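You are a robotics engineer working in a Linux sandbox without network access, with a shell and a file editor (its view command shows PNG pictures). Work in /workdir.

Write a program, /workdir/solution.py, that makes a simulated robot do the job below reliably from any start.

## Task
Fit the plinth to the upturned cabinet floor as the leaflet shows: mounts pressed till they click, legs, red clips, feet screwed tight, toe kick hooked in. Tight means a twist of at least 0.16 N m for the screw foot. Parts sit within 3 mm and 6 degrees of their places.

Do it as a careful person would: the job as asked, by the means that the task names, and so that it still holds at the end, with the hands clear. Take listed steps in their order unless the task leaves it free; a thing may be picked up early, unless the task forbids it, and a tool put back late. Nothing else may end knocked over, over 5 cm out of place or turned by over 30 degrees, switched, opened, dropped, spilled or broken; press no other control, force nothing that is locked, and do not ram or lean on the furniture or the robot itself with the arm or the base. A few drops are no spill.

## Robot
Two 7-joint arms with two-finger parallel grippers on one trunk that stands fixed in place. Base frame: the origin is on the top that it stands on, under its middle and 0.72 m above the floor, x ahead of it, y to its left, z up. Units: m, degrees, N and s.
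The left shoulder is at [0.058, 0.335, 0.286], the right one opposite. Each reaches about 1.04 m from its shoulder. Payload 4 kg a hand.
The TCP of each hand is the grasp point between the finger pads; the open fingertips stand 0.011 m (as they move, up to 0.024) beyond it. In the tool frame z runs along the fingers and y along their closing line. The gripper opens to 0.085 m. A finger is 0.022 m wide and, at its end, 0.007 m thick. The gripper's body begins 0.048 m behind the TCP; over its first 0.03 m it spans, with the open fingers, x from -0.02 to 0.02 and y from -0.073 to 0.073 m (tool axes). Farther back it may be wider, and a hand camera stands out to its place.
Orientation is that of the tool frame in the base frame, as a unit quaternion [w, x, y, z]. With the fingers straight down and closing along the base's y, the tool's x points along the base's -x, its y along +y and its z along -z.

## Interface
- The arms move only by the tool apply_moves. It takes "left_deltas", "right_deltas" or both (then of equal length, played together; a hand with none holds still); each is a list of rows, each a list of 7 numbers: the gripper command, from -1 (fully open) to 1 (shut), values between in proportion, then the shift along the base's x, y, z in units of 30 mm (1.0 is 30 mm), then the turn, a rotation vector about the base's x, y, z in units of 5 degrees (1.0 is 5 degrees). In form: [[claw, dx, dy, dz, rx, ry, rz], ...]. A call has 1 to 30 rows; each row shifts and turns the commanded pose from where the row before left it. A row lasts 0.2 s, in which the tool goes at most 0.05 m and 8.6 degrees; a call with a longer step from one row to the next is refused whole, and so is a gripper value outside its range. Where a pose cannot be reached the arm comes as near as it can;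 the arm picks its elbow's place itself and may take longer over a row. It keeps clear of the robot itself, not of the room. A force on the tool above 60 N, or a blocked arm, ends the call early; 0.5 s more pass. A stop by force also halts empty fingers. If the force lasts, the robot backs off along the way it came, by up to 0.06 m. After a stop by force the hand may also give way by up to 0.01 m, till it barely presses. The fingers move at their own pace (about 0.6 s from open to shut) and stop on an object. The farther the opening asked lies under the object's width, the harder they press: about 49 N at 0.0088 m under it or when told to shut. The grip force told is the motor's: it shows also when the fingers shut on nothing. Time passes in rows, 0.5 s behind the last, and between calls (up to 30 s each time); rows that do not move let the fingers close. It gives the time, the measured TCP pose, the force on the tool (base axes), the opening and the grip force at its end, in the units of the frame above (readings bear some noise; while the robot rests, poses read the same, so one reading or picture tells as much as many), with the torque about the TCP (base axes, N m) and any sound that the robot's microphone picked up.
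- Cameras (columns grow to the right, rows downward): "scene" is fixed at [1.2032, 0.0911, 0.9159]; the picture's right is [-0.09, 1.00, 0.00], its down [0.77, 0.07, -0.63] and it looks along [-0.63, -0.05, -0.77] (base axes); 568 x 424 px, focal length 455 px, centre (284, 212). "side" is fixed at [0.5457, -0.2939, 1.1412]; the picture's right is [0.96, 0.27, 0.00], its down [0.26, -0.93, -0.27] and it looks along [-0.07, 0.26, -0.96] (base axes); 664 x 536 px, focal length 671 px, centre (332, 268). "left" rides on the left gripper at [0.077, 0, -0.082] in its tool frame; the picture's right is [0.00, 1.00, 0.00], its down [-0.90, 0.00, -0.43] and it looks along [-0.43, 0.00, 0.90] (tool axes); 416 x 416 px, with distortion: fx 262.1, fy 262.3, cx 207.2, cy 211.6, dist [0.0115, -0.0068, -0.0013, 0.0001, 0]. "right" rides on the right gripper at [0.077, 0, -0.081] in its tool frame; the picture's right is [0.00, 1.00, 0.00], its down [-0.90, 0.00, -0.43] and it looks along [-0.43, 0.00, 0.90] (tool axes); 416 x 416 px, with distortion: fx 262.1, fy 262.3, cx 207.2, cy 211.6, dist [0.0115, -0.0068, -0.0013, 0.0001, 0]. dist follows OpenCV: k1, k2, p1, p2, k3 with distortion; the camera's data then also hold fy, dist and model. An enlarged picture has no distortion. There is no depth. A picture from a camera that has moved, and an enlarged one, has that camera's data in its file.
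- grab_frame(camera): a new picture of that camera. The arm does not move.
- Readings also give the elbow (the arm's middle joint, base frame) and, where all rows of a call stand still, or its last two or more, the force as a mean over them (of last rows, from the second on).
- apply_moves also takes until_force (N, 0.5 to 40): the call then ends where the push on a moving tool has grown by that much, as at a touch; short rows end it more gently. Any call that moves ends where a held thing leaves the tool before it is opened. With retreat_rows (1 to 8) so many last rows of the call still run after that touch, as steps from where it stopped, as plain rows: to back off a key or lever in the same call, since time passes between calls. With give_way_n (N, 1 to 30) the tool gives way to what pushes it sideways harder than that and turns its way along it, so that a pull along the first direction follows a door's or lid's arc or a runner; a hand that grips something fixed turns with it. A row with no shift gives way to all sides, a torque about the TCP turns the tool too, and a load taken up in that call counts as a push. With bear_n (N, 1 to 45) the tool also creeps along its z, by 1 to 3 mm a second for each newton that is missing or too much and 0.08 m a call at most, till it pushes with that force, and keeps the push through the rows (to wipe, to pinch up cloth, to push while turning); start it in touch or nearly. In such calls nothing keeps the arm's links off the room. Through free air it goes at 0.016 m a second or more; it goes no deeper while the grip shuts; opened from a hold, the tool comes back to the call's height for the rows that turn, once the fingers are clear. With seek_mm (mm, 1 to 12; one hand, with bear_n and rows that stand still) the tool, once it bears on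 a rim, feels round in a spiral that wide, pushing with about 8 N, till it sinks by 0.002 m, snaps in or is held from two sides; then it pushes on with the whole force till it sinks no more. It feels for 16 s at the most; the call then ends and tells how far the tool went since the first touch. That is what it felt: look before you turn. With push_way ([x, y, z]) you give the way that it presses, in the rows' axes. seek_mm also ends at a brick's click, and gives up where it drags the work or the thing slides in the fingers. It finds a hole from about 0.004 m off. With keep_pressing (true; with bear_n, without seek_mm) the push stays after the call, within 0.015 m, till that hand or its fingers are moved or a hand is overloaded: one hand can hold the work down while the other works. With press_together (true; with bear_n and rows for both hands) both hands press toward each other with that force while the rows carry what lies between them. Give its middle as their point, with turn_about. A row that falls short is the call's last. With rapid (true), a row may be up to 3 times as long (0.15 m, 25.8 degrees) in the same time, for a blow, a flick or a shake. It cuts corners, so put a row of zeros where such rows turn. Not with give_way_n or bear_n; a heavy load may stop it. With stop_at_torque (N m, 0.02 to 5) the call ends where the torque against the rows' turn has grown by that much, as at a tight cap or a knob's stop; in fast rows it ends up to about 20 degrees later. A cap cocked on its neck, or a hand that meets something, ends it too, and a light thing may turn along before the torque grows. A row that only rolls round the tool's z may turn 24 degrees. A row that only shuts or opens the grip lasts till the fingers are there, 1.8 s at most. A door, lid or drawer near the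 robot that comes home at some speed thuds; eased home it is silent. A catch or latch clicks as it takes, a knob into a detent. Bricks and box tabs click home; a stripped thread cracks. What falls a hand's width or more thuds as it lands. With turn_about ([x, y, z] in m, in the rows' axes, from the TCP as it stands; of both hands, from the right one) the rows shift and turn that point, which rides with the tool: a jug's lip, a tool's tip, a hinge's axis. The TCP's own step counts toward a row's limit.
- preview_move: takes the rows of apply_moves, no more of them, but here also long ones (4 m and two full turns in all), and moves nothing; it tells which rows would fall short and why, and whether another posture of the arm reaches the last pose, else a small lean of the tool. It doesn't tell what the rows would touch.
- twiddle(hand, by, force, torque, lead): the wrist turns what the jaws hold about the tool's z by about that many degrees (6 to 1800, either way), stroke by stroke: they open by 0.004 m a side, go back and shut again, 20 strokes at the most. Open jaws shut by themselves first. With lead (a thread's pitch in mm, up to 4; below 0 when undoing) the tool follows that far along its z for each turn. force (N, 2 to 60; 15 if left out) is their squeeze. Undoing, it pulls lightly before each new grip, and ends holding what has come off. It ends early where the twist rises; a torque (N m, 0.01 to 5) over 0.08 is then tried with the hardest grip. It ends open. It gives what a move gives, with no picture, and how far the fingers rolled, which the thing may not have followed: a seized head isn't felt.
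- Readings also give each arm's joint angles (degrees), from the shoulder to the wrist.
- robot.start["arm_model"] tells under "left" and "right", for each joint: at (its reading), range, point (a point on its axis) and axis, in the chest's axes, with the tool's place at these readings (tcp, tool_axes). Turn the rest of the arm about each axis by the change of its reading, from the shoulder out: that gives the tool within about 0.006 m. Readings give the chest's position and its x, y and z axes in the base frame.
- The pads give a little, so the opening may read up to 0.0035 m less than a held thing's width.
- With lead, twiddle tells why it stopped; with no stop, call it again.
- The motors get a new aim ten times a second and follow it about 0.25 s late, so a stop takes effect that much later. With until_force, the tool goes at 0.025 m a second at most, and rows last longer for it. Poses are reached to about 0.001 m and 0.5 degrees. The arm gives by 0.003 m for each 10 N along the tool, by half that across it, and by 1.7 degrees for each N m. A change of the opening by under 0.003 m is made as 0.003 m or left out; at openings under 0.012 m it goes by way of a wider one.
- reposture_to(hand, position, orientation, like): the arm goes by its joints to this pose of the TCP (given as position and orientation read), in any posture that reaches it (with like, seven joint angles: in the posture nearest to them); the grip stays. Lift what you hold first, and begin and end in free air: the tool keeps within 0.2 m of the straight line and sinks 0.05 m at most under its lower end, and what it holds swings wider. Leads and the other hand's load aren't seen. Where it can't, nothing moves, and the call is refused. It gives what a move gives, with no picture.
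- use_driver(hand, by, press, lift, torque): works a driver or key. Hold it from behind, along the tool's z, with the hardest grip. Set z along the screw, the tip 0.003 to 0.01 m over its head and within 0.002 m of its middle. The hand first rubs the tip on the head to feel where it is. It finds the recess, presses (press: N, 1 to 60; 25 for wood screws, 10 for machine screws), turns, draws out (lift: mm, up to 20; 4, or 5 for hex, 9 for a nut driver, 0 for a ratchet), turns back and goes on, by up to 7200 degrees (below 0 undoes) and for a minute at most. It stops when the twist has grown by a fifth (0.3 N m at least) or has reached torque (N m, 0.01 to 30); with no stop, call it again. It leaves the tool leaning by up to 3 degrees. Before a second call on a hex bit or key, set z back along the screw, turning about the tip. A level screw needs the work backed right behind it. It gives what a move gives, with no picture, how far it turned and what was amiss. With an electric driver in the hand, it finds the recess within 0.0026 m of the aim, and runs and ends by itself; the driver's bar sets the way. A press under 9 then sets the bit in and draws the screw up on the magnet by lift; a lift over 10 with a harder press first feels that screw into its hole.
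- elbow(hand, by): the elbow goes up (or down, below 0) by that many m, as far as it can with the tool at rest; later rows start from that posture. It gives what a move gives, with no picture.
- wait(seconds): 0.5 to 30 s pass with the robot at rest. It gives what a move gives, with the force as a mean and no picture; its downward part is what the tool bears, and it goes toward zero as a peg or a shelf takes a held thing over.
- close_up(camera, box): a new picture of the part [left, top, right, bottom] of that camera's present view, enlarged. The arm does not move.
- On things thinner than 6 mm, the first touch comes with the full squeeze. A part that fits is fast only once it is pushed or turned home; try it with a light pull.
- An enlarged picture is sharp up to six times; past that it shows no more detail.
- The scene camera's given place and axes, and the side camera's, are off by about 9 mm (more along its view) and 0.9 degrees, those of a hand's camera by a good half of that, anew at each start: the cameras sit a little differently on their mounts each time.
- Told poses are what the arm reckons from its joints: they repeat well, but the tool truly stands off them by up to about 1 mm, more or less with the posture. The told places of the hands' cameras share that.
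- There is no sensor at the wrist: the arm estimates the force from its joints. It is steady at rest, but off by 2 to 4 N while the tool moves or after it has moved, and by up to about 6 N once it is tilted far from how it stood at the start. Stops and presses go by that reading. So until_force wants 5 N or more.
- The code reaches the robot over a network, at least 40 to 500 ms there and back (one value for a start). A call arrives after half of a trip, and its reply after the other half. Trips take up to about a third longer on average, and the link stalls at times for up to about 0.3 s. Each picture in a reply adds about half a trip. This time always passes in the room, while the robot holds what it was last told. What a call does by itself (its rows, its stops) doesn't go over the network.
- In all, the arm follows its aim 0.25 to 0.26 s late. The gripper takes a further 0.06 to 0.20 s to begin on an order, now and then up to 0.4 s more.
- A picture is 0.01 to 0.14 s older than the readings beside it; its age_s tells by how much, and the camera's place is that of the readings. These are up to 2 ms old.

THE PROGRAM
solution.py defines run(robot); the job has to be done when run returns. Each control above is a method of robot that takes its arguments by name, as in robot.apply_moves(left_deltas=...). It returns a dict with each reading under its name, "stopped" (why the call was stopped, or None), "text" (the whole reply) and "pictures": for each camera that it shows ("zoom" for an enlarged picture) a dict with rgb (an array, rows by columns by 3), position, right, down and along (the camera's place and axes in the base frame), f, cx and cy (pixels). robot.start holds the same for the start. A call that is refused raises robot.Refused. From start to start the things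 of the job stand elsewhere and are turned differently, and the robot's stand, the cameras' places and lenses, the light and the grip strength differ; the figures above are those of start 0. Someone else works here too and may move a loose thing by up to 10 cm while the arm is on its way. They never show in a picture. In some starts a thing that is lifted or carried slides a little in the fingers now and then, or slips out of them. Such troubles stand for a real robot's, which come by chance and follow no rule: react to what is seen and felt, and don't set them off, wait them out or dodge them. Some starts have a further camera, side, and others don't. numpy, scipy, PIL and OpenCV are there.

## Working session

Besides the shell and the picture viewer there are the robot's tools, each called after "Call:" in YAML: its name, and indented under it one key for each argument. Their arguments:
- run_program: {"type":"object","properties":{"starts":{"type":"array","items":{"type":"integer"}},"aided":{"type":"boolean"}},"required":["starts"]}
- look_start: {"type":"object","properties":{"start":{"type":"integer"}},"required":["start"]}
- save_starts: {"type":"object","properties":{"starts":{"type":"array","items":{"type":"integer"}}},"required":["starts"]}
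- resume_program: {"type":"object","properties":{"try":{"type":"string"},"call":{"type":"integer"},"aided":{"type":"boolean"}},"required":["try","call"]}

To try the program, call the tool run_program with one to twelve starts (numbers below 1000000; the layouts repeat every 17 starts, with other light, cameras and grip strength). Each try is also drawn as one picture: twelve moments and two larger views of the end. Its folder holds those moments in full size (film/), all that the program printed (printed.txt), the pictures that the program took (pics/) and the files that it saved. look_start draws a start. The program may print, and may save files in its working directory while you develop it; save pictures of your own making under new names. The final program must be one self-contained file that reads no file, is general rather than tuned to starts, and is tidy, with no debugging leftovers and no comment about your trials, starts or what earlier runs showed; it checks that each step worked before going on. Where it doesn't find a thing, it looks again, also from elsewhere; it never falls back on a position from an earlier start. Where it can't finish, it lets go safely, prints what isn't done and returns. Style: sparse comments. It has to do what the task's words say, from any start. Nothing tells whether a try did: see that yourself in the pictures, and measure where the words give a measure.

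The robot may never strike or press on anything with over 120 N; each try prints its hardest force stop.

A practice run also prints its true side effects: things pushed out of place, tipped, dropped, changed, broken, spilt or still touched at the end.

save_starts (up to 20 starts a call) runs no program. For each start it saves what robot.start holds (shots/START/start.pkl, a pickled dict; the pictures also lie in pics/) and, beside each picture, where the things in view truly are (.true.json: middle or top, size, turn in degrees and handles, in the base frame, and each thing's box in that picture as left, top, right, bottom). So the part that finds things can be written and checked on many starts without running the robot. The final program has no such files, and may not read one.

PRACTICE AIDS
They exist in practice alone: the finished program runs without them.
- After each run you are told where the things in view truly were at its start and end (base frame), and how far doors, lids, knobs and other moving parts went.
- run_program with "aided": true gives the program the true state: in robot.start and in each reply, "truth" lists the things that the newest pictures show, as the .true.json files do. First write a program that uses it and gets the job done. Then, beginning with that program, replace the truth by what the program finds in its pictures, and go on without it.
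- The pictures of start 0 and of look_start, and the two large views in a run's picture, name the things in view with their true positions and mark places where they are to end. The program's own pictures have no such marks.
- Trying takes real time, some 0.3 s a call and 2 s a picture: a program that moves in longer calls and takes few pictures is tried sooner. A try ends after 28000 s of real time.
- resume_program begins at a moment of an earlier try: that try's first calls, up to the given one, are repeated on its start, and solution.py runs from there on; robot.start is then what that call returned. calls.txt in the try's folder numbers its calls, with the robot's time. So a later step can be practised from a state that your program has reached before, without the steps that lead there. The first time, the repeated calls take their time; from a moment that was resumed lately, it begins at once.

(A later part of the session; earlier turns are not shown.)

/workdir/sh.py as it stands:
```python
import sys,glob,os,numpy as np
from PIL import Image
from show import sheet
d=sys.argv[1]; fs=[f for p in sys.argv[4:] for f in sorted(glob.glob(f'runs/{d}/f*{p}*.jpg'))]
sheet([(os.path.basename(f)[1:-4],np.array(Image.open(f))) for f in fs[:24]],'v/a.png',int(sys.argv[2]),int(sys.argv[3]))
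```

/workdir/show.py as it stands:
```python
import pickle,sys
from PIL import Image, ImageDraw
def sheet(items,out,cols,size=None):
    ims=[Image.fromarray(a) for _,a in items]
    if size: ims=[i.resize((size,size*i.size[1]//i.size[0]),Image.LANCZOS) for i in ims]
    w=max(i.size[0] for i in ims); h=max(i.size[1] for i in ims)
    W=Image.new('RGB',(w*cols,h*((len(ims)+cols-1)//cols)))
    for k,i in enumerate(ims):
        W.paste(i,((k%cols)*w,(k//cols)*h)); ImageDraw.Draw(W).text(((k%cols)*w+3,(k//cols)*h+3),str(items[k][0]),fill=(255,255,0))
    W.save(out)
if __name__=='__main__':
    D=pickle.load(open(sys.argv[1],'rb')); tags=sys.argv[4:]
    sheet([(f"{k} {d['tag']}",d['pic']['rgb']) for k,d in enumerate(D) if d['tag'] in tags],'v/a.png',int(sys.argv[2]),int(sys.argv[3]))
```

Call:
run_program:
  starts: [89,87,2008,2009,2011,2013,2016,2021]
  aided: true

```text
start 89: the program ran to its end; ended at 4010 s after 1912 calls; force stops 0; side effects: none; picture: runs/027_start89/film.png
truly, at the start (base frame, m): square plinth leg middle [0.569, 0.216, 0.056], turned 45.0 degrees; square plinth leg middle [0.612, 0.194, 0.056], turned 43.0 degrees; square plinth leg middle [0.57, 0.422, 0.013], turned -31.0 degrees; square plinth leg middle [0.535, 0.324, 0.042], turned 46.0 degrees; toe kick clip middle [0.754, 0.167, 0.022], turned -2.0 degrees; toe kick clip middle [0.844, 0.326, 0.008], turned 147.0 degrees; toe kick middle [0.383, 0.105, 0.063], turned 45.0 degrees; leg mount middle [0.232, -0.35, 0.03], turned 66.0 degrees; leg mount middle [0.284, -0.113, 0.03], turned -176.0 degrees; leg mount middle [0.247, -0.255, 0.034], turned 45.0 degrees; leg mount middle [0.145, -0.125, 0.032], turned -11.0 degrees; screw foot middle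 [0.115, -0.226, 0.028], turned -24.0 degrees; screw foot middle [0.228, -0.06, 0.028], turned 54.0 degrees; screw foot middle [0.716, 0.233, 0.028], turned -58.0 degrees; screw foot middle [0.825, 0.206, 0.028], turned 165.0 degrees; upturned cabinet floor middle [0.499, -0.011, 0.023], turned 45.0 degrees
truly, at the end (base frame, m): square plinth leg middle [0.535, 0.116, 0.079], turned 46.0 degrees; square plinth leg middle [0.612, 0.038, 0.08], turned 45.0 degrees; square plinth leg middle [0.448, -0.124, 0.08], turned -137.0 degrees; square plinth leg middle [0.371, -0.046, 0.079], turned -45.0 degrees; toe kick clip middle [0.619, 0.031, 0.065], turned 45.0 degrees; toe kick clip middle [0.455, -0.132, 0.065], turned 43.0 degrees; toe kick middle [0.601, -0.097, 0.033], turned 45.0 degrees; leg mount middle [0.612, 0.038, 0.039], turned -135.0 degrees; leg mount middle [0.535, 0.116, 0.038], turned -135.0 degrees; leg mount middle [0.448, -0.124, 0.039], turned 44.0 degrees; leg mount middle [0.371, -0.045, 0.038], turned 45.0 degrees; screw foot middle [0.371, -0.046, 0.121], turned 97.0 degrees; screw foot middle [0.448, -0.124, 0.123], turned 149.0 degrees; screw foot middle [0.612, 0.038, 0.122], turned -91.0 degrees; screw foot middle [0.535, 0.116, 0.121], turned 122.0 degrees
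1260 Trying again: the left hand missed the foot.
2027 Trying again: a clip is not seen in its place.
2332 Trying again: the toe kick did not go in.
2417 Trying again: no way to take a toe kick.
2482 Trying again: the toe kick has moved.
2554 Trying again: the toe kick has moved.
2624 Trying again: the toe kick has moved.
2696 Trying again: the toe kick has moved.
2769 Trying again: the toe kick has moved.
2841 Trying again: the toe kick has moved.
2913 Trying again: the toe kick has moved.
2984 Trying again: the toe kick has moved.
3059 Trying again: the toe kick has moved.
3131 Trying again: the toe kick has moved.
3202 Trying again: the toe kick has moved.
3274 Trying again: the toe kick has moved.
3347 Trying again: the toe kick has moved.
3420 Trying again: the toe kick has moved.
3493 Trying again: the toe kick has moved.
3565 Trying again: the toe kick has moved.
3636 Trying again: the toe kick has moved.
3708 Trying again: the toe kick has moved.
3779 Trying again: the toe kick has moved.
3851 Trying again: the toe kick has moved.
3925 Trying again: the toe kick has moved.
3997 Stopped: the toe kick has moved. Not done: toe kick.

start 87: the program ran to its end; ended at 2681 s after 1520 calls; force stops 0; side effects: none; picture: runs/027_start87/film.png
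truly, at the start (base frame, m): square plinth leg middle [0.569, 0.216, 0.056], turned 45.0 degrees; square plinth leg middle [0.646, 0.148, 0.056], turned 155.0 degrees; square plinth leg middle [0.83, 0.205, 0.056], turned 55.0 degrees; square plinth leg middle [0.549, 0.402, 0.013], turned -136.0 degrees; toe kick clip middle [0.526, 0.278, 0.022], turned 57.0 degrees; toe kick clip middle [0.631, 0.387, 0.022], turned -14.0 degrees; toe kick middle [0.383, 0.105, 0.063], turned 45.0 degrees; leg mount middle [0.141, -0.255, 0.032], turned -98.0 degrees; leg mount middle [0.443, -0.219, 0.03], turned 144.0 degrees; leg mount middle [0.192, -0.329, 0.024], turned 56.0 degrees; leg mount middle [0.276, -0.135, 0.032], turned 60.0 degrees; screw foot middle [0.117, -0.158, 0.028], turned -139.0 degrees; screw foot middle [0.161, -0.095, 0.028], turned 100.0 degrees; screw foot middle [0.7, 0.219, 0.028], turned 45.0 degrees; screw foot middle [0.817, 0.081, 0.014], turned -93.0 degrees; upturned cabinet floor middle [0.499, -0.011, 0.023], turned 45.0 degrees
truly, at the end (base frame, m): square plinth leg middle [0.534, 0.117, 0.079], turned 45.0 degrees; square plinth leg middle [0.612, 0.04, 0.079], turned 135.0 degrees; square plinth leg middle [0.372, -0.045, 0.079], turned 135.0 degrees; square plinth leg middle [0.549, 0.402, 0.013], turned -136.0 degrees; toe kick clip middle [0.526, 0.278, 0.022], turned 57.0 degrees; toe kick clip middle [0.631, 0.387, 0.022], turned -14.0 degrees; toe kick middle [0.383, 0.105, 0.063], turned 45.0 degrees; leg mount middle [0.612, 0.039, 0.038], turned 45.0 degrees; leg mount middle [0.534, 0.117, 0.038], turned -135.0 degrees; leg mount middle [0.449, -0.123, 0.038], turned 45.0 degrees; leg mount middle [0.372, -0.046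, 0.038], turned 45.0 degrees; screw foot middle [0.117, -0.158, 0.028], turned -139.0 degrees; screw foot middle [0.161, -0.095, 0.028], turned 100.0 degrees; screw foot middle [0.7, 0.219, 0.028], turned 45.0 degrees; screw foot middle [0.817, 0.081, 0.014], turned -93.0 degrees
0 DAZZLE left
503 Trying again: the leg has moved.
595 Trying again: the leg has moved.
686 Trying again: the leg has moved.
770 Trying again: the leg has moved.
857 Trying again: the leg has moved.
947 Trying again: the leg has moved.
1026 Trying again: the leg has moved.
1110 Trying again: the leg has moved.
1186 Trying again: the leg has moved.
1275 Trying again: the leg has moved.
1350 Trying again: the leg has moved.
1428 Trying again: the leg has moved.
1509 Trying again: the leg has moved.
1600 Trying again: the leg has moved.
1688 Trying again: the leg has moved.
1778 Trying again: the leg has moved.
1868 Trying again: the leg has moved.
1952 Trying again: the leg has moved.
2038 Trying again: the leg has moved.
2127 Trying again: the leg has moved.
2222 Trying again: the leg has moved.
2314 Trying again: the leg has moved.
2404 Trying again: the leg has moved.
2499 Trying again: the leg has moved.
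2588 Trying again: the leg has moved.
2676 Stopped: the leg has moved. Not done: leg, clip, clip, foot, foot, foot, foot, toe kick.

start 2008: the program ran to its end; ended at 2710 s after 1530 calls; force stops 0; side effects: none; picture: runs/027_start2008/film.png
truly, at the start (base frame, m): square plinth leg middle [0.569, 0.216, 0.056], turned 45.0 degrees; square plinth leg middle [0.646, 0.148, 0.056], turned 155.0 degrees; square plinth leg middle [0.83, 0.205, 0.056], turned 55.0 degrees; square plinth leg middle [0.549, 0.402, 0.013], turned -136.0 degrees; toe kick clip middle [0.526, 0.278, 0.022], turned 57.0 degrees; toe kick clip middle [0.631, 0.387, 0.022], turned -14.0 degrees; toe kick middle [0.383, 0.105, 0.063], turned 45.0 degrees; leg mount middle [0.141, -0.255, 0.032], turned -98.0 degrees; leg mount middle [0.443, -0.219, 0.03], turned 144.0 degrees; leg mount middle [0.192, -0.329, 0.024], turned 56.0 degrees; leg mount middle [0.276, -0.135, 0.032], turned 60.0 degrees; screw foot middle [0.117, -0.158, 0.028], turned -139.0 degrees; screw foot middle [0.161, -0.095, 0.028], turned 100.0 degrees; screw foot middle [0.7, 0.219, 0.028], turned 45.0 degrees; screw foot middle [0.817, 0.081, 0.014], turned -93.0 degrees; plinth leaflet middle [0.219, 0.208, 0.133], turned 39.0 degrees
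truly, at the end (base frame, m): square plinth leg middle [0.534, 0.117, 0.079], turned 45.0 degrees; square plinth leg middle [0.612, 0.039, 0.079], turned 135.0 degrees; square plinth leg middle [0.372, -0.045, 0.079], turned 135.0 degrees; square plinth leg middle [0.549, 0.402, 0.013], turned -136.0 degrees; toe kick clip middle [0.526, 0.278, 0.022], turned 57.0 degrees; toe kick clip middle [0.631, 0.387, 0.022], turned -14.0 degrees; toe kick middle [0.383, 0.105, 0.063], turned 45.0 degrees; leg mount middle [0.612, 0.039, 0.038], turned 45.0 degrees; leg mount middle [0.534, 0.117, 0.038], turned -135.0 degrees; leg mount middle [0.45, -0.123, 0.038], turned 45.0 degrees; leg mount middle [0.372, -0.046, 0.038], turned 45.0 degrees; screw foot middle [0.117, -0.158, 0.028], turned -139.0 degrees; screw foot middle [0.161, -0.095, 0.028], turned 100.0 degrees; screw foot middle [0.7, 0.219, 0.028], turned 45.0 degrees; screw foot middle [0.817, 0.081, 0.014], turned -93.0 degrees
0 DAZZLE left
513 Trying again: the leg has moved.
606 Trying again: the leg has moved.
695 Trying again: the leg has moved.
784 Trying again: the leg has moved.
873 Trying again: the leg has moved.
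961 Trying again: the leg has moved.
1038 Trying again: the leg has moved.
1126 Trying again: the leg has moved.
1202 Trying again: the leg has moved.
1287 Trying again: the leg has moved.
1365 Trying again: the leg has moved.
1445 Trying again: the leg has moved.
1526 Trying again: the leg has moved.
1613 Trying again: the leg has moved.
1703 Trying again: the leg has moved.
1791 Trying again: the leg has moved.
1881 Trying again: the leg has moved.
1970 Trying again: the leg has moved.
2059 Trying again: the leg has moved.
2147 Trying again: the leg has moved.
2241 Trying again: the leg has moved.
2333 Trying again: the leg has moved.
2429 Trying again: the leg has moved.
2524 Trying again: the leg has moved.
2618 Trying again: the leg has moved.
2706 Stopped: the leg has moved. Not done: leg, clip, clip, foot, foot, foot, foot, toe kick.

start 2009: the program ran to its end; ended at 2585 s after 1544 calls; force stops 0; side effects: none; picture: runs/027_start2009/film.png
truly, at the start (base frame, m): square plinth leg middle [0.569, 0.216, 0.056], turned 45.0 degrees; square plinth leg middle [0.631, 0.365, 0.056], turned 130.0 degrees; square plinth leg middle [0.531, 0.355, 0.013], turned -113.0 degrees; square plinth leg middle [0.668, 0.397, 0.056], turned -98.0 degrees; toe kick clip middle [0.768, 0.038, 0.016], turned -12.0 degrees; toe kick clip middle [0.757, 0.157, 0.022], turned 104.0 degrees; toe kick middle [0.383, 0.105, 0.063], turned 45.0 degrees; leg mount middle [0.114, -0.251, 0.024], turned 52.0 degrees; leg mount middle [0.074, -0.157, 0.023], turned 118.0 degrees; leg mount middle [0.188, -0.022, 0.016], turned -142.0 degrees; leg mount middle [0.175, -0.292, 0.032], turned -59.0 degrees; screw foot middle [0.267, -0.111, 0.028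], turned -165.0 degrees; screw foot middle [0.174, -0.429, 0.014], turned 19.0 degrees; screw foot middle [0.7, 0.219, 0.028], turned 45.0 degrees; screw foot middle [0.812, 0.231, 0.028], turned 138.0 degrees; upturned cabinet floor middle [0.499, -0.011, 0.023], turned 45.0 degrees
truly, at the end (base frame, m): square plinth leg middle [0.612, 0.039, 0.079], turned 45.0 degrees; square plinth leg middle [0.45, -0.124, 0.079], turned 46.0 degrees; square plinth leg middle [0.531, 0.355, 0.013], turned -113.0 degrees; square plinth leg middle [0.534, 0.116, 0.079], turned -135.0 degrees; toe kick clip middle [0.769, 0.038, 0.016], turned -12.0 degrees; toe kick clip middle [0.757, 0.157, 0.022], turned 104.0 degrees; toe kick middle [0.383, 0.105, 0.063], turned 45.0 degrees; leg mount middle [0.372, -0.047, 0.038], turned -135.0 degrees; leg mount middle [0.612, 0.039, 0.038], turned -135.0 degrees; leg mount middle [0.534, 0.116, 0.038], turned -135.0 degrees; leg mount middle [0.449, -0.124, 0.038], turned -135.0 degrees; screw foot middle [0.267, -0.111, 0.028], turned -165.0 degrees; screw foot middle [0.174, -0.429, 0.014], turned 19.0 degrees; screw foot middle [0.7, 0.219, 0.028], turned 45.0 degrees; screw foot middle [0.812, 0.231, 0.028], turned 138.0 degrees
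0 DAZZLE left
488 Trying again: the leg has moved.
571 Trying again: the leg has moved.
652 Trying again: the leg has moved.
736 Trying again: the leg has moved.
819 Trying again: the leg has moved.
906 Trying again: the leg has moved.
989 Trying again: the leg has moved.
1072 Trying again: the leg has moved.
1158 Trying again: the leg has moved.
1240 Trying again: the leg has moved.
1404 Trying again: the leg has moved.
1482 Trying again: the leg has moved.
1563 Trying again: the leg has moved.
1642 Trying again: the leg has moved.
1725 Trying again: the leg has moved.
1803 Trying again: the leg has moved.
1883 Trying again: the leg has moved.
1959 Trying again: the leg has moved.
2037 Trying again: the leg has moved.
2114 Trying again: the leg has moved.
2192 Trying again: the leg has moved.
2267 Trying again: the leg has moved.
2348 Trying again: the leg has moved.
2424 Trying again: the leg has moved.
2502 Trying again: the leg has moved.
2580 Stopped: the leg has moved. Not done: leg, clip, clip, foot, foot, foot, foot, toe kick.

start 2011: the program ran to its end; ended at 1730 s after 696 calls; force stops 0; side effects: none; picture: runs/027_start2011/film.png
truly, at the start (base frame, m): square plinth leg middle [0.569, 0.216, 0.056], turned 45.0 degrees; square plinth leg middle [0.457, 0.24, 0.042], turned 116.0 degrees; square plinth leg middle [0.675, 0.385, 0.056], turned 40.0 degrees; square plinth leg middle [0.621, 0.185, 0.056], turned 139.0 degrees; toe kick clip middle [0.708, 0.076, 0.022], turned -119.0 degrees; toe kick clip middle [0.651, 0.127, 0.022], turned -71.0 degrees; toe kick middle [0.383, 0.105, 0.063], turned 45.0 degrees; leg mount middle [0.153, -0.265, 0.032], turned -134.0 degrees; leg mount middle [0.378, -0.244,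 0.034], turned 45.0 degrees; leg mount middle [0.148, -0.088, 0.023], turned 89.0 degrees; leg mount middle [0.318, -0.184, 0.034], turned 45.0 degrees; screw foot middle [0.083, -0.179, 0.028], turned -176.0 degrees; screw foot middle [0.207, -0.305, 0.028], turned -7.0 degrees; screw foot middle [0.725, 0.2, 0.028], turned -153.0 degrees; screw foot middle [0.521, 0.377, 0.014], turned -143.0 degrees; plinth leaflet middle [0.228, 0.239, 0.133], turned 39.0 degrees
truly, at the end (base frame, m): square plinth leg middle [0.371, -0.045, 0.079], turned 46.0 degrees; square plinth leg middle [0.535, 0.117, 0.079], turned 135.0 degrees; square plinth leg middle [0.612, 0.039, 0.079], turned 45.0 degrees; square plinth leg middle [0.449, -0.123, 0.079], turned 135.0 degrees; toe kick clip middle [0.456, -0.13, 0.064], turned 45.0 degrees; toe kick clip middle [0.62, 0.031, 0.064], turned 45.0 degrees; toe kick middle [0.559, -0.07, 0.081], turned 45.0 degrees; leg mount middle [0.371, -0.045, 0.038], turned -135.0 degrees; leg mount middle [0.612, 0.038, 0.038], turned 45.0 degrees; leg mount middle [0.535, 0.117, 0.038], turned 45.0 degrees; leg mount middle [0.449, -0.123, 0.038], turned 45.0 degrees; screw foot middle [0.371, -0.045, 0.121], turned -119.0 degrees; screw foot middle [0.449, -0.123, 0.121], turned 105.0 degrees; screw foot middle [0.612, 0.039, 0.121], turned -92.0 degrees; screw foot middle [0.535, 0.117, 0.121], turned -46.0 degrees
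319 Trying again: the leg has moved.

start 2013: the program crashed; ended at 74 s after 74 calls; force stops 0; side effects: none; picture: runs/027_start2013/film.png
truly, at the start (base frame, m): square plinth leg middle [0.45, 0.255, 0.056], turned 90.0 degrees; square plinth leg middle [0.726, 0.397, 0.042], turned -137.0 degrees; square plinth leg middle [0.403, 0.336, 0.056], turned -56.0 degrees; square plinth leg middle [0.294, 0.302, 0.013], turned -95.0 degrees; toe kick clip middle [0.383, 0.404, 0.022], turned 29.0 degrees; toe kick clip middle [0.665, 0.338, 0.022], turned -28.0 degrees; toe kick middle [0.396, 0.045, 0.063], turned 90.0 degrees; leg mount middle [0.508, -0.383, 0.03], turned 121.0 degrees; leg mount middle [0.64, -0.205, 0.034], turned 90.0 degrees; leg mount middle [0.406, -0.358, 0.032], turned -8.0 degrees; leg mount middle [0.499, -0.173, 0.03], turned 118.0 degrees; screw foot middle [0.633, -0.389, 0.028], turned -1.0 degrees; screw foot middle [0.385, -0.153, 0.028], turned -9.0 degrees; screw foot middle [0.505, 0.392, 0.028], turned -179.0 degrees; screw foot middle [0.585, 0.546, 0.014], turned -164.0 degrees; upturned cabinet floor middle [0.56, 0.045, 0.023], turned 90.0 degrees
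truly, at the end (base frame, m): square plinth leg middle [0.45, 0.255, 0.056], turned 90.0 degrees; square plinth leg middle [0.726, 0.397, 0.042], turned -137.0 degrees; square plinth leg middle [0.403, 0.336, 0.056], turned -56.0 degrees; square plinth leg middle [0.294, 0.302, 0.013], turned -95.0 degrees; toe kick clip middle [0.383, 0.404, 0.022], turned 29.0 degrees; toe kick clip middle [0.665, 0.338, 0.022], turned -28.0 degrees; toe kick middle [0.396, 0.045, 0.063], turned 90.0 degrees; leg mount middle [0.508, -0.383, 0.03], turned 121.0 degrees; leg mount middle [0.64, -0.205, 0.034], turned 90.0 degrees; leg mount middle [0.406, -0.358, 0.032], turned -8.0 degrees; leg mount middle [0.499, -0.173, 0.03], turned 118.0 degrees; screw foot middle [0.633, -0.389, 0.028], turned -1.0 degrees; screw foot middle [0.385, -0.153, 0.028], turned -9.0 degrees; screw foot middle [0.505, 0.392, 0.028], turned -179.0 degrees; screw foot middle [0.585, 0.546, 0.014], turned -164.0 degrees; painted trim middle [0.37, 0.86, 0.189], turned -90.0 degrees
0 DAZZLE right
Traceback (most recent call last):
  File "solution.py", line 2154, in run
    job.work()
    ~~~~~~~~^^
  File "solution.py", line 2328, in work
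    else: _work(self)
          ~~~~~^^^^^^
  File "solution.py", line 2119, in work
    if self.step():
       ~~~~~~~~~^^
  File "solution.py", line 2276, in step
    return _step(self)
  File "solution.py", line 2084, in step
    self.begin()
    ~~~~~~~~~~^^
  File "solution.py", line 2112, in begin
    self.scout.survey()
    ~~~~~~~~~~~~~~~~~^^
  File "solution.py", line 1666, in survey
    while len(near) < 2 or len(near) < 5 and np.sum(np.array(calibrate(near, jig)[1]) >= 6) < 2:
                                                             ~~~~~~~~~^^^^^^^^^^^
  File "solution.py", line 1098, in calibrate
    return adjust(views, adjust(views, jig, 0.09, 6)[0], 0.015, 3)
                         ~~~~~~^^^^^^^^^^^^^^^^^^^^^
  File "solution.py", line 1130, in adjust
    x = least_squares(misses, np.zeros(3 + spread.size), method="lm").x
        ~~~~~~~~~~~~~^^^^^^^^^^^^^^^^^^^^^^^^^^^^^^^^^^^^^^^^^^^^^^^^
ValueError: Method 'lm' doesn't work when the number of residuals is less than the number of variables.

start 2016: the program ran to its end; ended at 1847 s after 723 calls; force stops 0; side effects: none; picture: runs/027_start2016/film.png
truly, at the start (base frame, m): square plinth leg middle [0.569, 0.216, 0.056], turned 45.0 degrees; square plinth leg middle [0.543, 0.25, 0.056], turned -49.0 degrees; square plinth leg middle [0.839, 0.314, 0.042], turned 63.0 degrees; square plinth leg middle [0.652, 0.181, 0.056], turned 53.0 degrees; toe kick clip middle [0.827, 0.228, 0.022], turned 67.0 degrees; toe kick clip middle [0.643, 0.396, 0.022], turned -120.0 degrees; toe kick middle [0.383, 0.105, 0.063], turned 45.0 degrees; leg mount middle [0.112, -0.133, 0.032], turned 31.0 degrees; leg mount middle [0.378, -0.244, 0.034], turned 45.0 degrees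; leg mount middle [0.15, -0.061, 0.019], turned -41.0 degrees; leg mount middle [0.198, -0.151, 0.032], turned 133.0 degrees; screw foot middle [0.138, -0.393, 0.014], turned -21.0 degrees; screw foot middle [0.26, -0.366, 0.028], turned 46.0 degrees; screw foot middle [0.723, 0.29, 0.028], turned -120.0 degrees; screw foot middle [0.733, 0.428, 0.014], turned 112.0 degrees; upturned cabinet floor middle [0.499, -0.011, 0.023], turned 45.0 degrees
truly, at the end (base frame, m): square plinth leg middle [0.535, 0.116, 0.079], turned 45.0 degrees; square plinth leg middle [0.449, -0.123, 0.079], turned -46.0 degrees; square plinth leg middle [0.372, -0.045, 0.079], turned -45.0 degrees; square plinth leg middle [0.612, 0.038, 0.079], turned 44.0 degrees; toe kick clip middle [0.62, 0.031, 0.064], turned 46.0 degrees; toe kick clip middle [0.456, -0.131, 0.064], turned 45.0 degrees; toe kick middle [0.559, -0.07, 0.081], turned 44.0 degrees; leg mount middle [0.371, -0.045, 0.038], turned 45.0 degrees; leg mount middle [0.449, -0.124, 0.038], turned 45.0 degrees; leg mount middle [0.535, 0.116, 0.038], turned 45.0 degrees; leg mount middle [0.612, 0.038, 0.038], turned -135.0 degrees; screw foot middle [0.535, 0.116, 0.121], turned -75.0 degrees; screw foot middle [0.372, -0.045, 0.121], turned 152.0 degrees; screw foot middle [0.612, 0.038, 0.121], turned -90.0 degrees; screw foot middle [0.449, -0.123, 0.121], turned -166.0 degrees
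1389 Trying again: the left hand missed the foot.

start 2021: the program ran to its end; ended at 5850 s after 3077 calls; force stops 0; side effects: none; picture: runs/027_start2021/film.png
truly, at the start (base frame, m): square plinth leg middle [0.569, 0.216, 0.056], turned 45.0 degrees; square plinth leg middle [0.768, 0.119, 0.056], turned -161.0 degrees; square plinth leg middle [0.528, 0.279, 0.056], turned 130.0 degrees; square plinth leg middle [0.517, 0.334, 0.042], turned 60.0 degrees; toe kick clip middle [0.726, 0.068, 0.022], turned 104.0 degrees; toe kick clip middle [0.638, 0.173, 0.022], turned -29.0 degrees; toe kick middle [0.383, 0.105, 0.063], turned 45.0 degrees; leg mount middle [0.25, -0.359, 0.032], turned -63.0 degrees; leg mount middle [0.378, -0.244, 0.034], turned 45.0 degrees; leg mount middle [0.115, -0.087, 0.016], turned -168.0 degrees; leg mount middle [0.18, -0.017, 0.021], turned 25.0 degrees; screw foot middle [0.124, -0.229, 0.028], turned 155.0 degrees; screw foot middle [0.284, -0.152, 0.028], turned 134.0 degrees; screw foot middle [0.733, 0.192, 0.028], turned -152.0 degrees; screw foot middle [0.826, 0.281, 0.028], turned 119.0 degrees; upturned cabinet floor middle [0.499, -0.011, 0.023], turned 45.0 degrees
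truly, at the end (base frame, m): square plinth leg middle [0.534, 0.116, 0.079], turned 45.0 degrees; square plinth leg middle [0.449, -0.123, 0.079], turned 135.0 degrees; square plinth leg middle [0.612, 0.038, 0.079], turned 135.0 degrees; square plinth leg middle [0.371, -0.045, 0.079], turned 135.0 degrees; toe kick clip middle [0.62, 0.031, 0.064], turned 47.0 degrees; toe kick clip middle [0.456, -0.131, 0.064], turned 47.0 degrees; toe kick middle [0.483, 0.001, 0.081], turned 45.0 degrees; leg mount middle [0.371, -0.045, 0.038], turned -135.0 degrees; leg mount middle [0.449, -0.123, 0.038], turned 45.0 degrees; leg mount middle [0.612, 0.038, 0.038], turned 44.0 degrees; leg mount middle [0.535, 0.116, 0.038], turned -135.0 degrees; screw foot middle [0.371, -0.045, 0.121], turned -179.0 degrees; screw foot middle [0.534, 0.116, 0.121], turned -105.0 degrees; screw foot middle [0.612, 0.038, 0.121], turned -148.0 degrees; screw foot middle [0.449, -0.123, 0.121], turned -163.0 degrees
0 DAZZLE left
1838 Trying again: a clip is not seen in its place.
1966 Trying again: a clip is not seen in its place.
2207 Trying again: a clip is not seen in its place.
2522 Trying again: the toe kick did not go in.
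2728 Trying again: a clip is not seen in its place.
3010 Trying again: the toe kick did not go in.
3217 Trying again: a clip is not seen in its place.
3318 Trying again: no clear way for the right arm.
3320 Trying again: no clear way for the right arm.
3322 Trying again: no clear way for the right arm.
3324 Trying again: no clear way for the right arm.
3326 Trying again: no clear way for the right arm.
3327 Trying again: no clear way for the right arm.
3329 Trying again: no clear way for the right arm.
3331 Trying again: no clear way for the right arm.
3333 Trying again: no clear way for the right arm.
3336 Trying again: no clear way for the right arm.
3426 Trying again: a clip is not seen in its place.
3510 Trying again: no clear way for the right arm.
3672 Trying again: the toe kick did not go in.
3888 Trying again: the toe kick did not go in.
3939 Trying again: the toe kick has moved.
4108 Trying again: a clip is not seen in its place.
4186 Trying again: the toe kick has moved.
4247 Trying again: the toe kick has moved.
5845 Stopped: the work makes no headway. Not done: toe kick.
```

```bash
cd /workdir; grep -v "==" runs/027_start89/log.txt | awk -F'[][s ]' '$2>1950 && $2<2560' | cut -c1-230
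```

```text
[1962s #667] insert left toe kick at [ -0.  -94.2  81. ] tilt 0
[1962s #668]   inspect toe kick NONE col 0.93 out 0.87 w 0.3 moved [0. 0. 0.] [0. 0. 0.] cpu 0 err [-0.5 -0.7 -0.5] tilt 0.2/1 yaw -0.1
[1982s #676]   inspect toe kick ok col 0.02 out 0.95 w 1.2 moved [-0.4 -0.4  1.1] [-0.5  0.4 -0.2] cpu 0 err [-0.9 -1.   0.7] tilt 0.7/1 yaw -0.2
[1982s #676]   confirm clip NONE col 0.03 out 0.57 w 0.0 moved [-2.   0.1 -0. ] [ 0.1  0.  -1.4] err [-1.3 -0.7  0.3] tilt 0.3/0 yaw 0.8
[1982s #676]   confirm clip ok col 0.06 out 0.70 w 0.2 moved [-0.1 -0.9  0. ] [-0.   0.3 -0.7] err [0.2 0.4 0.2] tilt 0.9/0 yaw 1.2
[1982s #676] audit 2
[2002s #690]   confirm clip NONE col 0.00 out 0.45 w 0.3 moved [-1.2 -0.1 -0.1] [ 0.1  0.4 -1.1] err [-0.4 -0.9  0.1] tilt 0.3/0 yaw 1.0
[2002s #690]   confirm clip ok col 0.00 out 0.73 w 0.3 moved [-0.7 -0.1 -0.1] [ 0.2  0.1 -0.7] err [-0.6  0.2  0.1] tilt 0.7/0 yaw 0.4
[2015s #696]   confirm clip NONE col 0.00 out 0.56 w 0.3 moved [-1.3 -0.3 -0.2] [ 0.3  0.4 -1.1] err [-0.6 -1.   0. ] tilt 0.2/0 yaw 1.0
[2027s #703]   confirm clip NONE col 0.00 out 0.50 w 0.3 moved [-1.1  0.2 -0. ] [-0.3 -0.1 -1.2] err [-0.4 -0.6  0.3] tilt 0.6/0 yaw 0.9
[2027s #703] PRINT Trying again: a clip is not seen in its place.
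[2043s #709] set_down left
[2043s #710]   inspect toe kick NONE col 0.93 out 0.89 w 0.3 moved [0. 0. 0.] [0. 0. 0.] cpu 0 err [-1.2 -0.1  1.1] tilt 0.0/0 yaw -0.1
[2048s #712]   contact 0.4  [ 0.1 -0. ]
[2053s #716]   confirm toe kick ok col 0.96 out 0.83 w 0.8 moved [ 0.4  0.2 -0. ] [-0.  -0.4  0. ] err [-1.  -0.5  0.3] tilt 0.4/0 yaw -0.1
[2053s #716] rescan [-114.9  -45.6   64.3]
[2078s #753] update cpu 2 missing 0 gone [] new []
[2107s #758]   confirm toe kick ok col 0.96 out 0.82 w 0.8 moved [-0.6 -0.1  0.1] [ 0.2 -0.8  0.1] err [-0.8 -0.5 -0.3] tilt 0.8/0 yaw -0.0
[2107s #758] seize left toe kick at [  0.6 -50.3  80.7] tilt 1 grasp tilt 0 width 8
[2118s #763]   inspect toe kick NONE col 0.94 out 0.86 w 0.3 moved [0. 0. 0.] [0. 0. 0.] cpu 0 err [-0.8 -0.2  0.7] tilt 1.1/1 yaw -0.4
[2132s #767] insert left toe kick at [ -0.  -94.2  81. ] tilt 0
[2132s #768]   inspect toe kick NONE col 0.96 out 0.88 w 0.3 moved [0. 0. 0.] [0. 0. 0.] cpu 0 err [-0.4  0.1  0.2] tilt 0.1/1 yaw -0.3
[2150s #775]   inspect toe kick ok col 0.03 out 0.95 w 1.3 moved [-1.  -0.9  0.5] [-0.6  0.4 -0. ] cpu 0 err [-1.3 -0.8  0.6] tilt 0.9/1 yaw -0.4
[2150s #775]   confirm clip ok col 0.24 out 0.59 w 0.0 moved [-1.  -0.3  0. ] [ 0.   0.2 -0.7] err [-1.4 -0.6 -0.1] tilt 0.1/0 yaw -1.0
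[2150s #775]   confirm clip ok col 0.04 out 0.69 w 0.2 moved [ 0.6 -0.2 -0.1] [ 0.2  0.1 -0.2] err [ 0.  -0.1 -0.1] tilt 0.6/0 yaw 0.3
[2150s #775]   aim [-1.5 -1.4  0. ] [ 0.   0.  -0.5]
[2158s #779]   inspect toe kick NONE col 0.93 out 0.85 w 0.3 moved [0. 0. 0.] [0. 0. 0.] cpu 0 err [-1.2 -1.2  0.2] tilt 0.3/0 yaw -0.3
[2163s #780]   contact 0.5  [ 0.1 -0.1]
[2163s #781]   inspect toe kick NONE col 0.93 out 0.87 w 0.3 moved [0. 0. 0.] [0. 0. 0.] cpu 0 err [-1.6 -1.7  0.6] tilt 0.2/0 yaw -0.1
[2182s #788]   inspect toe kick ok col 0.05 out 0.93 w 1.0 moved [ 0.4  0.4 -7.7] [0.7 0.5 0.1] cpu 6 err [-1.2 -1.4 -7. ] tilt 1.0/0 yaw -0.1
[2212s #798]   inspect toe kick ok col 0.03 out 0.94 w 1.3 moved [ 0.1 -0.2  7.4] [-0.4 -0.4 -0.1] cpu 5 err [-0.5 -0.5  0.3] tilt 0.5/0 yaw 0.4
[2212s #798]   confirm clip ok col 0.17 out 0.74 w 0.0 moved [-0.2  0.3 -0. ] [-0.   0.1  0.3] err [-1.5 -1.3 -0.1] tilt 0.1/0 yaw -1.7
[2212s #798]   confirm clip ok col 0.05 out 0.79 w 0.2 moved [0.2 1.  0. ] [-0.1  0.1  0.5] err [ 0.2 -0.  -0. ] tilt 0.8/0 yaw -0.3
[2212s #798]   aim [-1.3 -0.6  0. ] [ 0.   0.  -0.4]
[2224s #802]   inspect toe kick NONE col 0.92 out 0.85 w 0.3 moved [0. 0. 0.] [0. 0. 0.] cpu 0 err [-1.1 -1.5 -0.4] tilt 0.4/0 yaw 0.3
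[2229s #803]   contact 0.5  [ 0.6 -0.5]
[2229s #804]   inspect toe kick NONE col 0.91 out 0.83 w 0.3 moved [0. 0. 0.] [0. 0. 0.] cpu 0 err [-0.8 -1.4  0.5] tilt 0.1/0 yaw 0.4
[2247s #811]   inspect toe kick ok col 0.05 out 0.91 w 1.0 moved [ 0.2  0.3 -7.6] [-0.   0.2 -0.2] cpu 7 err [-0.3 -1.  -7.2] tilt 0.1/0 yaw 0.1
[2281s #821]   inspect toe kick ok col 0.03 out 0.94 w 1.3 moved [-0.2 -0.   7.5] [-0.1 -0.2  0.1] cpu 5 err [-0.4 -1.2 -0.1] tilt 0.2/0 yaw -0.3
[2281s #821]   confirm clip ok col 0.33 out 0.72 w 0.0 moved [-0.1  0.1  0.1] [0.1 0.2 0.6] err [-1.5 -1.2 -0. ] tilt 0.2/0 yaw -2.1
[2281s #821]   confirm clip ok col 0.01 out 0.68 w 0.2 moved [ 0.8 -0.9 -0.1] [0.2 0.1 0.3] err [ 0.1  0.1 -0.2] tilt 0.8/0 yaw 0.1
[2281s #821]   aim [-0.7 -0.9  0. ] [ 0.   0.  -0.7]
[2294s #825]   inspect toe kick NONE col 0.93 out 0.85 w 0.3 moved [0. 0. 0.] [0. 0. 0.] cpu 0 err [-1.  -1.3  0.1] tilt 0.3/0 yaw 0.6
[2298s #826]   contact 0.2  [-0.4 -0. ]
[2298s #827]   inspect toe kick NONE col 0.92 out 0.87 w 0.3 moved [0. 0. 0.] [0. 0. 0.] cpu 0 err [-1.1 -0.2  0.2] tilt 0.1/0 yaw 0.5
[2319s #834]   inspect toe kick ok col 0.05 out 0.92 w 1.0 moved [-0.  -0.  -7.4] [0.6 0.4 0.1] cpu 6 err [-1.1 -0.7 -7.2] tilt 0.5/0 yaw 0.6
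[2332s #836] PRINT Trying again: the toe kick did not go in.
[2336s #838] NOTE reposture_to left None {'heard': 'pop, pop'}
[2338s #839] set_down left
[2338s #840]   inspect toe kick NONE col 0.90 out 0.72 w 0.3 moved [0. 0. 0.] [0. 0. 0.] cpu 0 err [-0.2  0.6 -6.8] tilt 0.1/3 yaw 0.8
[2342s #842]   contact 35.8  [12.4  0.8]
[2347s #846]   confirm toe kick NONE col 1.00 out 0.19 w 0.5 moved [ 1.  -1.5  0. ] [-0.1 -0.2  0. ] err [-57.9  55.3  83.5] tilt 2.2/116 yaw 0.6
[2347s #846] rescan [ 10.1 -60.4 116.9]
[2372s #883]   update toe kick NONE col -0.39 out 0.27 w 3.0 moved [-1.3 -6.1 -8.6] [-4.4 -3.2 -0.8] err [-60.1  50.8  74.1] tilt 7.3/116 yaw -0.2
[2372s #883] update cpu 6 missing 0 gone ['toe kick'] new [('toe kick', [12, -123, 17], 96)]
[2396s #884] audit 15
[2410s #896]   confirm leg ok col 0.65 out 0.65 w 0.0 moved [-0.5 -0.7  0. ] [ 0.2  0.  -0.3] err [ 0.2 -0.1 -1.3] tilt 0.2/0 yaw 1.8
[2410s #896]   confirm leg ok col 0.00 out 0.97 w 0.0 moved [-0.4 -0.7  0. ] [0.1 0.1 0.1] err [-0.3  0.7 -1.4] tilt 0.1/0 yaw 0.7
[2410s #896]   confirm leg ok col 0.28 out 0.85 w 0.0 moved [0.  0.4 0. ] [ 0.1 -0.1  0.6] err [ 0.2  0.6 -0.3] tilt 0.3/0 yaw 0.3
[2410s #896]   confirm leg ok col 0.92 out 0.83 w 0.1 moved [0.4 0.4 0. ] [-0.3  0.3  0.9] err [-0.2  0.9 -0.4] tilt 0.3/0 yaw -0.1
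[2410s #896]   confirm clip ok col 0.77 out 0.81 w 0.1 moved [ 1.  -0.6  0.4] [-0.3 -0.4  0.3] err [ 0.6  0.2 -0.6] tilt 0.3/0 yaw 0.3
[2410s #896]   confirm clip ok col 0.98 out 0.76 w 0.1 moved [-1.4  1.2  0.3] [-0.  -0.2  1. ] err [-0.2  0.4 -0.8] tilt 0.6/0 yaw 1.1
[2410s #896]   confirm foot ok col 0.81 out 0.77 w 1.0 moved [-0.5  0.1 -0.2] [ 0.7 -0.2 -0. ] err [ 0.3  0.2 -1.9] tilt 0.7/0 yaw 0.0
[2410s #896]   confirm foot ok col 0.92 out 0.83 w 0.6 moved [0.5 0.5 0.5] [-0.  0.  0.] err [-0.   0.6 -0.1] tilt 0.1/0 yaw 0.0
[2410s #896]   confirm foot ok col 0.80 out 0.82 w 1.2 moved [-1.2 -0.1 -0.4] [ 0.6 -0.3  0. ] err [-0.2  0.6 -0.8] tilt 0.6/0 yaw 0.0
[2410s #896]   confirm foot ok col 0.91 out 0.80 w 0.9 moved [-0.4  0.2 -0.8] [-0.6 -0.1 -0. ] err [-0.3  0.6 -0. ] tilt 0.6/0 yaw 0.0
[2417s #897] PRINT Trying again: no way to take a toe kick.
[2417s #897] rescan [  11.5 -123.    16.6]
[2443s #933] update cpu 1 missing 0 gone [] new []
[2482s #941]   confirm toe kick NONE col -0.00 out 0.35 w 0.6 moved [-1.  -2.4 -0. ] [-0.4 -0.2  0. ] err [ -5.9   2.6 -10.8] tilt 120.6/116 yaw 179.8
[2482s #941] PRINT Trying again: the toe kick has moved.
[2482s #941] rescan [  11.6 -130.9   29.7]
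[2520s #980] update cpu 1 missing 0 gone [] new []
[2554s #986]   confirm toe kick NONE col -0.55 out 0.67 w 0.7 moved [ 2.9 -1.4 -0. ] [-0.4 -0.5  0.1] err [ -1.8   3.5 -10.6] tilt 120.3/116 yaw 179.8
[2554s #986] PRINT Trying again: the toe kick has moved.
[2554s #986] rescan [  11.7 -131.1   30. ]
```

```bash
cd /workdir && awk -F'#' '{split($2,a,"]"); if ((a[1]>=779&&a[1]<=792)||(a[1]>=824&&a[1]<=842)) print}' runs/027_start89/mycalls.txt | grep -v "close_up\|inspect\|right" | cut -c1-260; for s in 2011 2016; do echo; sed -n '/seize left toe kick/,/audit/p;/seize right toe kick/,/audit/p' runs/027_start$s/log.txt | grep -v "==\|NONE col 0.9" | cut -c1-200; done
```

```text
[2163s #780]    apply_moves left {'until_force': 9} p [ -1.4 -94.5 139.7] F [-0.1  0.1  0. ] w 8.8 q [-39.  55.  -0.  49.   1.  76.  96.] stopped in row 15 (left hand): the force on the tool changed by as much as was asked; the commanded pose now lies on the r
[2163s #780]   contact 0.5  [ 0.1 -0.1]
[2173s #784]    wait  {}  
[2182s #788]    wait  {}  
[2194s #789]    apply_moves left {'until_force': 30} p [ -1.  -94.2 247.6] F [ 0.1 -0.1 -1.3] w 8.8 q [-39.  53.  -1.  33.   2.  94.  96.]  
[2195s #790]    apply_moves left {} p [ 22.4 -94.7 246.5] F [-0.6 -0.2 -0.5] w 8.8 q [-37.  54.  -1.  32.   2.  94.  98.]  
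[2294s #824]    wait  {}  
[2298s #826]    apply_moves left {'until_force': 9} p [ -1.4 -94.3 139.8] F [ 0.1 -0.6 -0.1] w 8.8 q [-38.  55.  -4.  50.   4.  75.  94.] stopped in row 15 (left hand): the force on the tool changed by as much as was asked; the commanded pose now lies on the r
[2298s #826]   contact 0.2  [-0.4 -0. ]
[2310s #830]    wait  {}  
[2319s #834]    wait  {}  
[2331s #835]    apply_moves left {'until_force': 30} p [ -1.5 -93.5 247. ] F [-0.3  0.  -2.3] w 8.8 q [-38.  52.  -4.  35.   4.  92.  95.]  
[2332s #836]    apply_moves left {} p [ 23.6 -94.5 246.7] F [ 0.2 -1.  -1.1] w 8.8 q [-36.  54.  -5.  32.   4.  94.  98.]  
[2332s #836] PRINT Trying again: the toe kick did not go in.
[2334s #837]    wait  {}  
[2334s #837] == real 3505 cpu 258 rss 487
[2336s #838]    reposture_to left {} p [ 25.  -49.8 192.3] F [ 0.1 -1.1 -0.3] w 8.8 q [-35.  45.  -3.  60.   3.  74.  98.]  {'heard': 'pop, pop'}
[2336s #838] NOTE reposture_to left None {'heard': 'pop, pop'}
[2338s #839]    wait  {}  
[2338s #839] set_down left
[2340s #841]    apply_moves left {} p [  9.5 -55.1 183. ] F [11.4  2.1 19.5] w 8.8 q [-37.  45.  -3.  62.   3.  71.  95.]  
[2342s #842]    apply_moves left {'until_force': 8} p [  9.6 -57.6 182.8] F [ 1.9 -1.7  2.9] w 8.8 q [-37.  45.  -3.  62.   3.  70.  95.] stopped in row 5 (left hand): the force on the tool changed by as much as was asked; the commanded pose now lies on the ro
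[2342s #842]   contact 35.8  [12.4  0.8]

[1635s #641] seize left toe kick at [  0.2 155.1  62.8] tilt 1 grasp tilt 0 width 8
[1654s #651] insert left toe kick at [  0.  -94.3  81. ] tilt 0
[1670s #660]   inspect toe kick ok col 0.27 out 0.96 w 1.2 moved [-0.2 -0.2 -0.7] [-0.4  0.4 -0.1] cpu 0 err [-0.5 -0.6 -0.4] tilt 0.4/0 yaw -0.1
[1670s #660]   confirm clip ok col 0.49 out 0.82 w 0.0 moved [-1.3  0.1 -0.2] [ 0.2  0.4 -1.5] err [-1.6 -0.5  0.1] tilt 0.2/0 yaw -0.6
[1670s #660]   confirm clip ok col 0.83 out 0.58 w 0.2 moved [-1.3 -1.1 -0.6] [ 0.3  0.8 -0.1] err [-0.8 -0.9 -0.6] tilt 0.8/0 yaw 1.1
[1670s #660]   aim [-1.3 -1.   0. ] [ 0.   0.  -0.4]
[1680s #665]   contact -0.8  [ 0.5 -0.2]
[1695s #673]   inspect toe kick ok col 0.69 out 0.76 w 1.0 moved [-0.2 -0.1 -0.1] [-0.1  0.1  0.1] cpu 6 err [-1.3 -1.3 -0.8] tilt 0.4/0 yaw -0.3
[1702s #674]   contact -7.8 NO STOP [-0.5  0.1]
[1706s #678]   confirm toe kick ok col 1.00 out 0.86 w 0.7 moved [ 0.5  1.2 -0.1] [ 0.2 -0.1 -0.3] err [ 0.3  0.1 -0. ] tilt 0.2/0 yaw -0.3
[1707s #679] audit 15

[1730s #662] seize left toe kick at [ -0.6 155.2  61.3] tilt 1 grasp tilt 0 width 8
[1751s #672] insert left toe kick at [  0.  -94.3  81. ] tilt 0
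[1751s #673]   inspect toe kick NONE col 1.00 out 0.81 w 0.3 moved [0. 0. 0.] [0. 0. 0.] cpu 0 err [-0.4  0.  -1.4] tilt 0.1/1 yaw -0.1
[1767s #681]   inspect toe kick ok col 0.27 out 0.96 w 1.2 moved [-0.1 -0.5  2.6] [-1.1  0.6  0.1] cpu 5 err [-0.4 -0.3  1.3] tilt 1.2/1 yaw 0.0
[1767s #681]   confirm clip ok col 0.56 out 0.79 w 0.0 moved [-0.9  0.8 -0.1] [ 0.   0.2 -2.2] err [-0.5 -0.3 -0.2] tilt 0.3/0 yaw -0.5
[1767s #681]   confirm clip ok col 0.81 out 0.88 w 0.2 moved [-0.4 -0.4 -0.2] [ 0.1  0.7 -0.7] err [ 0.2  0.5 -0.2] tilt 0.7/0 yaw 1.2
[1767s #681]   aim [-1.1 -1.1  0. ] [ 0.   0.  -0.4]
[1779s #685]   inspect toe kick NONE col 1.00 out 0.86 w 0.3 moved [0. 0. 0.] [0. 0. 0.] cpu 0 err [ 0.3 -0.   1. ] tilt 0.3/0 yaw 0.5
[1784s #686]   contact 1.0  [ 0.1 -0.1]
[1802s #694]   inspect toe kick ok col 0.69 out 0.72 w 1.0 moved [ 0.   0.2 -0.8] [-0.2  0.3 -0.2] cpu 6 err [-0.3  0.1  0.1] tilt 0.2/0 yaw 0.4
[1809s #695]   contact -7.8 NO STOP [-0.   0.2]
[1813s #699]   confirm toe kick ok col 1.00 out 0.85 w 0.7 moved [ 0.1  0.8 -0. ] [ 0.4  0.1 -0.7] err [ 0.5 -0.   0. ] tilt 0.4/0 yaw 0.4
[1814s #700] audit 15
```

```bash
cd /workdir && ls runs/027_start89/ | grep "f0788\|f0676\|f0775"; python3 sh.py 027_start89 3 500 0788 0676 && ls runs/027_start87 | grep jpg | sed -n 30,60p | tr '\n' ' '; grep -m8 "confirm leg NONE" runs/027_start87/log.txt
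```

```text
f0676_101inspect0.jpg
f0676_101inspect1.jpg
f0676_102confirm0.jpg
f0676_102confirm1.jpg
f0676_103confirm0.jpg
f0676_103confirm1.jpg
f0775_113inspect0.jpg
f0775_113inspect1.jpg
f0775_114confirm0.jpg
f0775_114confirm1.jpg
f0775_115confirm0.jpg
f0775_115confirm1.jpg
f0788_118inspect0.jpg
f0788_118inspect1.jpg
f0282_30inspect0.jpg f0282_31confirm0.jpg f0286_32inspect0.jpg f0291_33confirm0.jpg f0296_34confirm0.jpg f0301_35inspect0.jpg f0307_36inspect0.jpg f0307_37confirm0.jpg f0311_38inspect0.jpg f0316_39confirm0.jpg f0323_40confirm0.jpg f0372_41confirm0.jpg f0422_42confirm0.jpg f0469_43confirm0.jpg f0516_44confirm0.jpg f0564_45confirm0.jpg f0612_46confirm0.jpg f0659_47confirm0.jpg f0706_48confirm0.jpg f0756_49confirm0.jpg f0805_50confirm0.jpg f0852_51confirm0.jpg f0899_52confirm0.jpg f0946_53confirm0.jpg f0994_54confirm0.jpg f1042_55confirm0.jpg f1090_56confirm0.jpg f1137_57confirm0.jpg f1184_58confirm0.jpg f1232_59confirm0.jpg f1280_60confirm0.jpg [503s #323]   confirm leg NONE col 0.00 out 0.49 w 1.0 moved [0.3 0.6 0.2] [-0.3 -0.5  0. ] err [0.5 0.6 0.6] tilt 90.5/90 yaw 0.1
[595s #372]   confirm leg NONE col 0.00 out 0.15 w 1.0 moved [-0.4  0.6  0. ] [-0.   0.1  0.5] err [-0.1  0.1  0.4] tilt 89.8/90 yaw 0.6
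[686s #422]   confirm leg NONE col 0.00 out 0.61 w 1.0 moved [0.3 0.9 0.3] [-0.2 -0.5  0.1] err [0.6 0.6 0.6] tilt 90.5/90 yaw 0.2
[770s #469]   confirm leg NONE col 0.00 out 0.19 w 1.0 moved [-0.8  1.   0. ] [-0.2 -0.3  0.2] err [-0.4  0.4  0.1] tilt 90.3/90 yaw 0.4
[857s #516]   confirm leg NONE col 0.00 out 0.43 w 1.0 moved [0.3 1.  0.2] [-0.2 -0.5  0.2] err [0.6 0.6 0.5] tilt 90.5/90 yaw 0.2
[947s #564]   confirm leg NONE col 0.00 out 0.23 w 1.0 moved [-0.5  0.7  0. ] [-0.1  0.   0.4] err [-0.3  0.3  0.3] tilt 89.9/90 yaw 0.5
[1026s #612]   confirm leg NONE col 0.00 out 0.48 w 1.0 moved [0.5 0.9 0.3] [-0.3 -0.5  0.2] err [0.7 0.5 0.5] tilt 90.4/90 yaw 0.4
[1110s #659]   confirm leg NONE col 0.00 out 0.24 w 1.0 moved [-0.5  1.1  0. ] [-0.3 -0.3  0.4] err [-0.2  0.6  0.1] tilt 90.4/90 yaw 0.4
```

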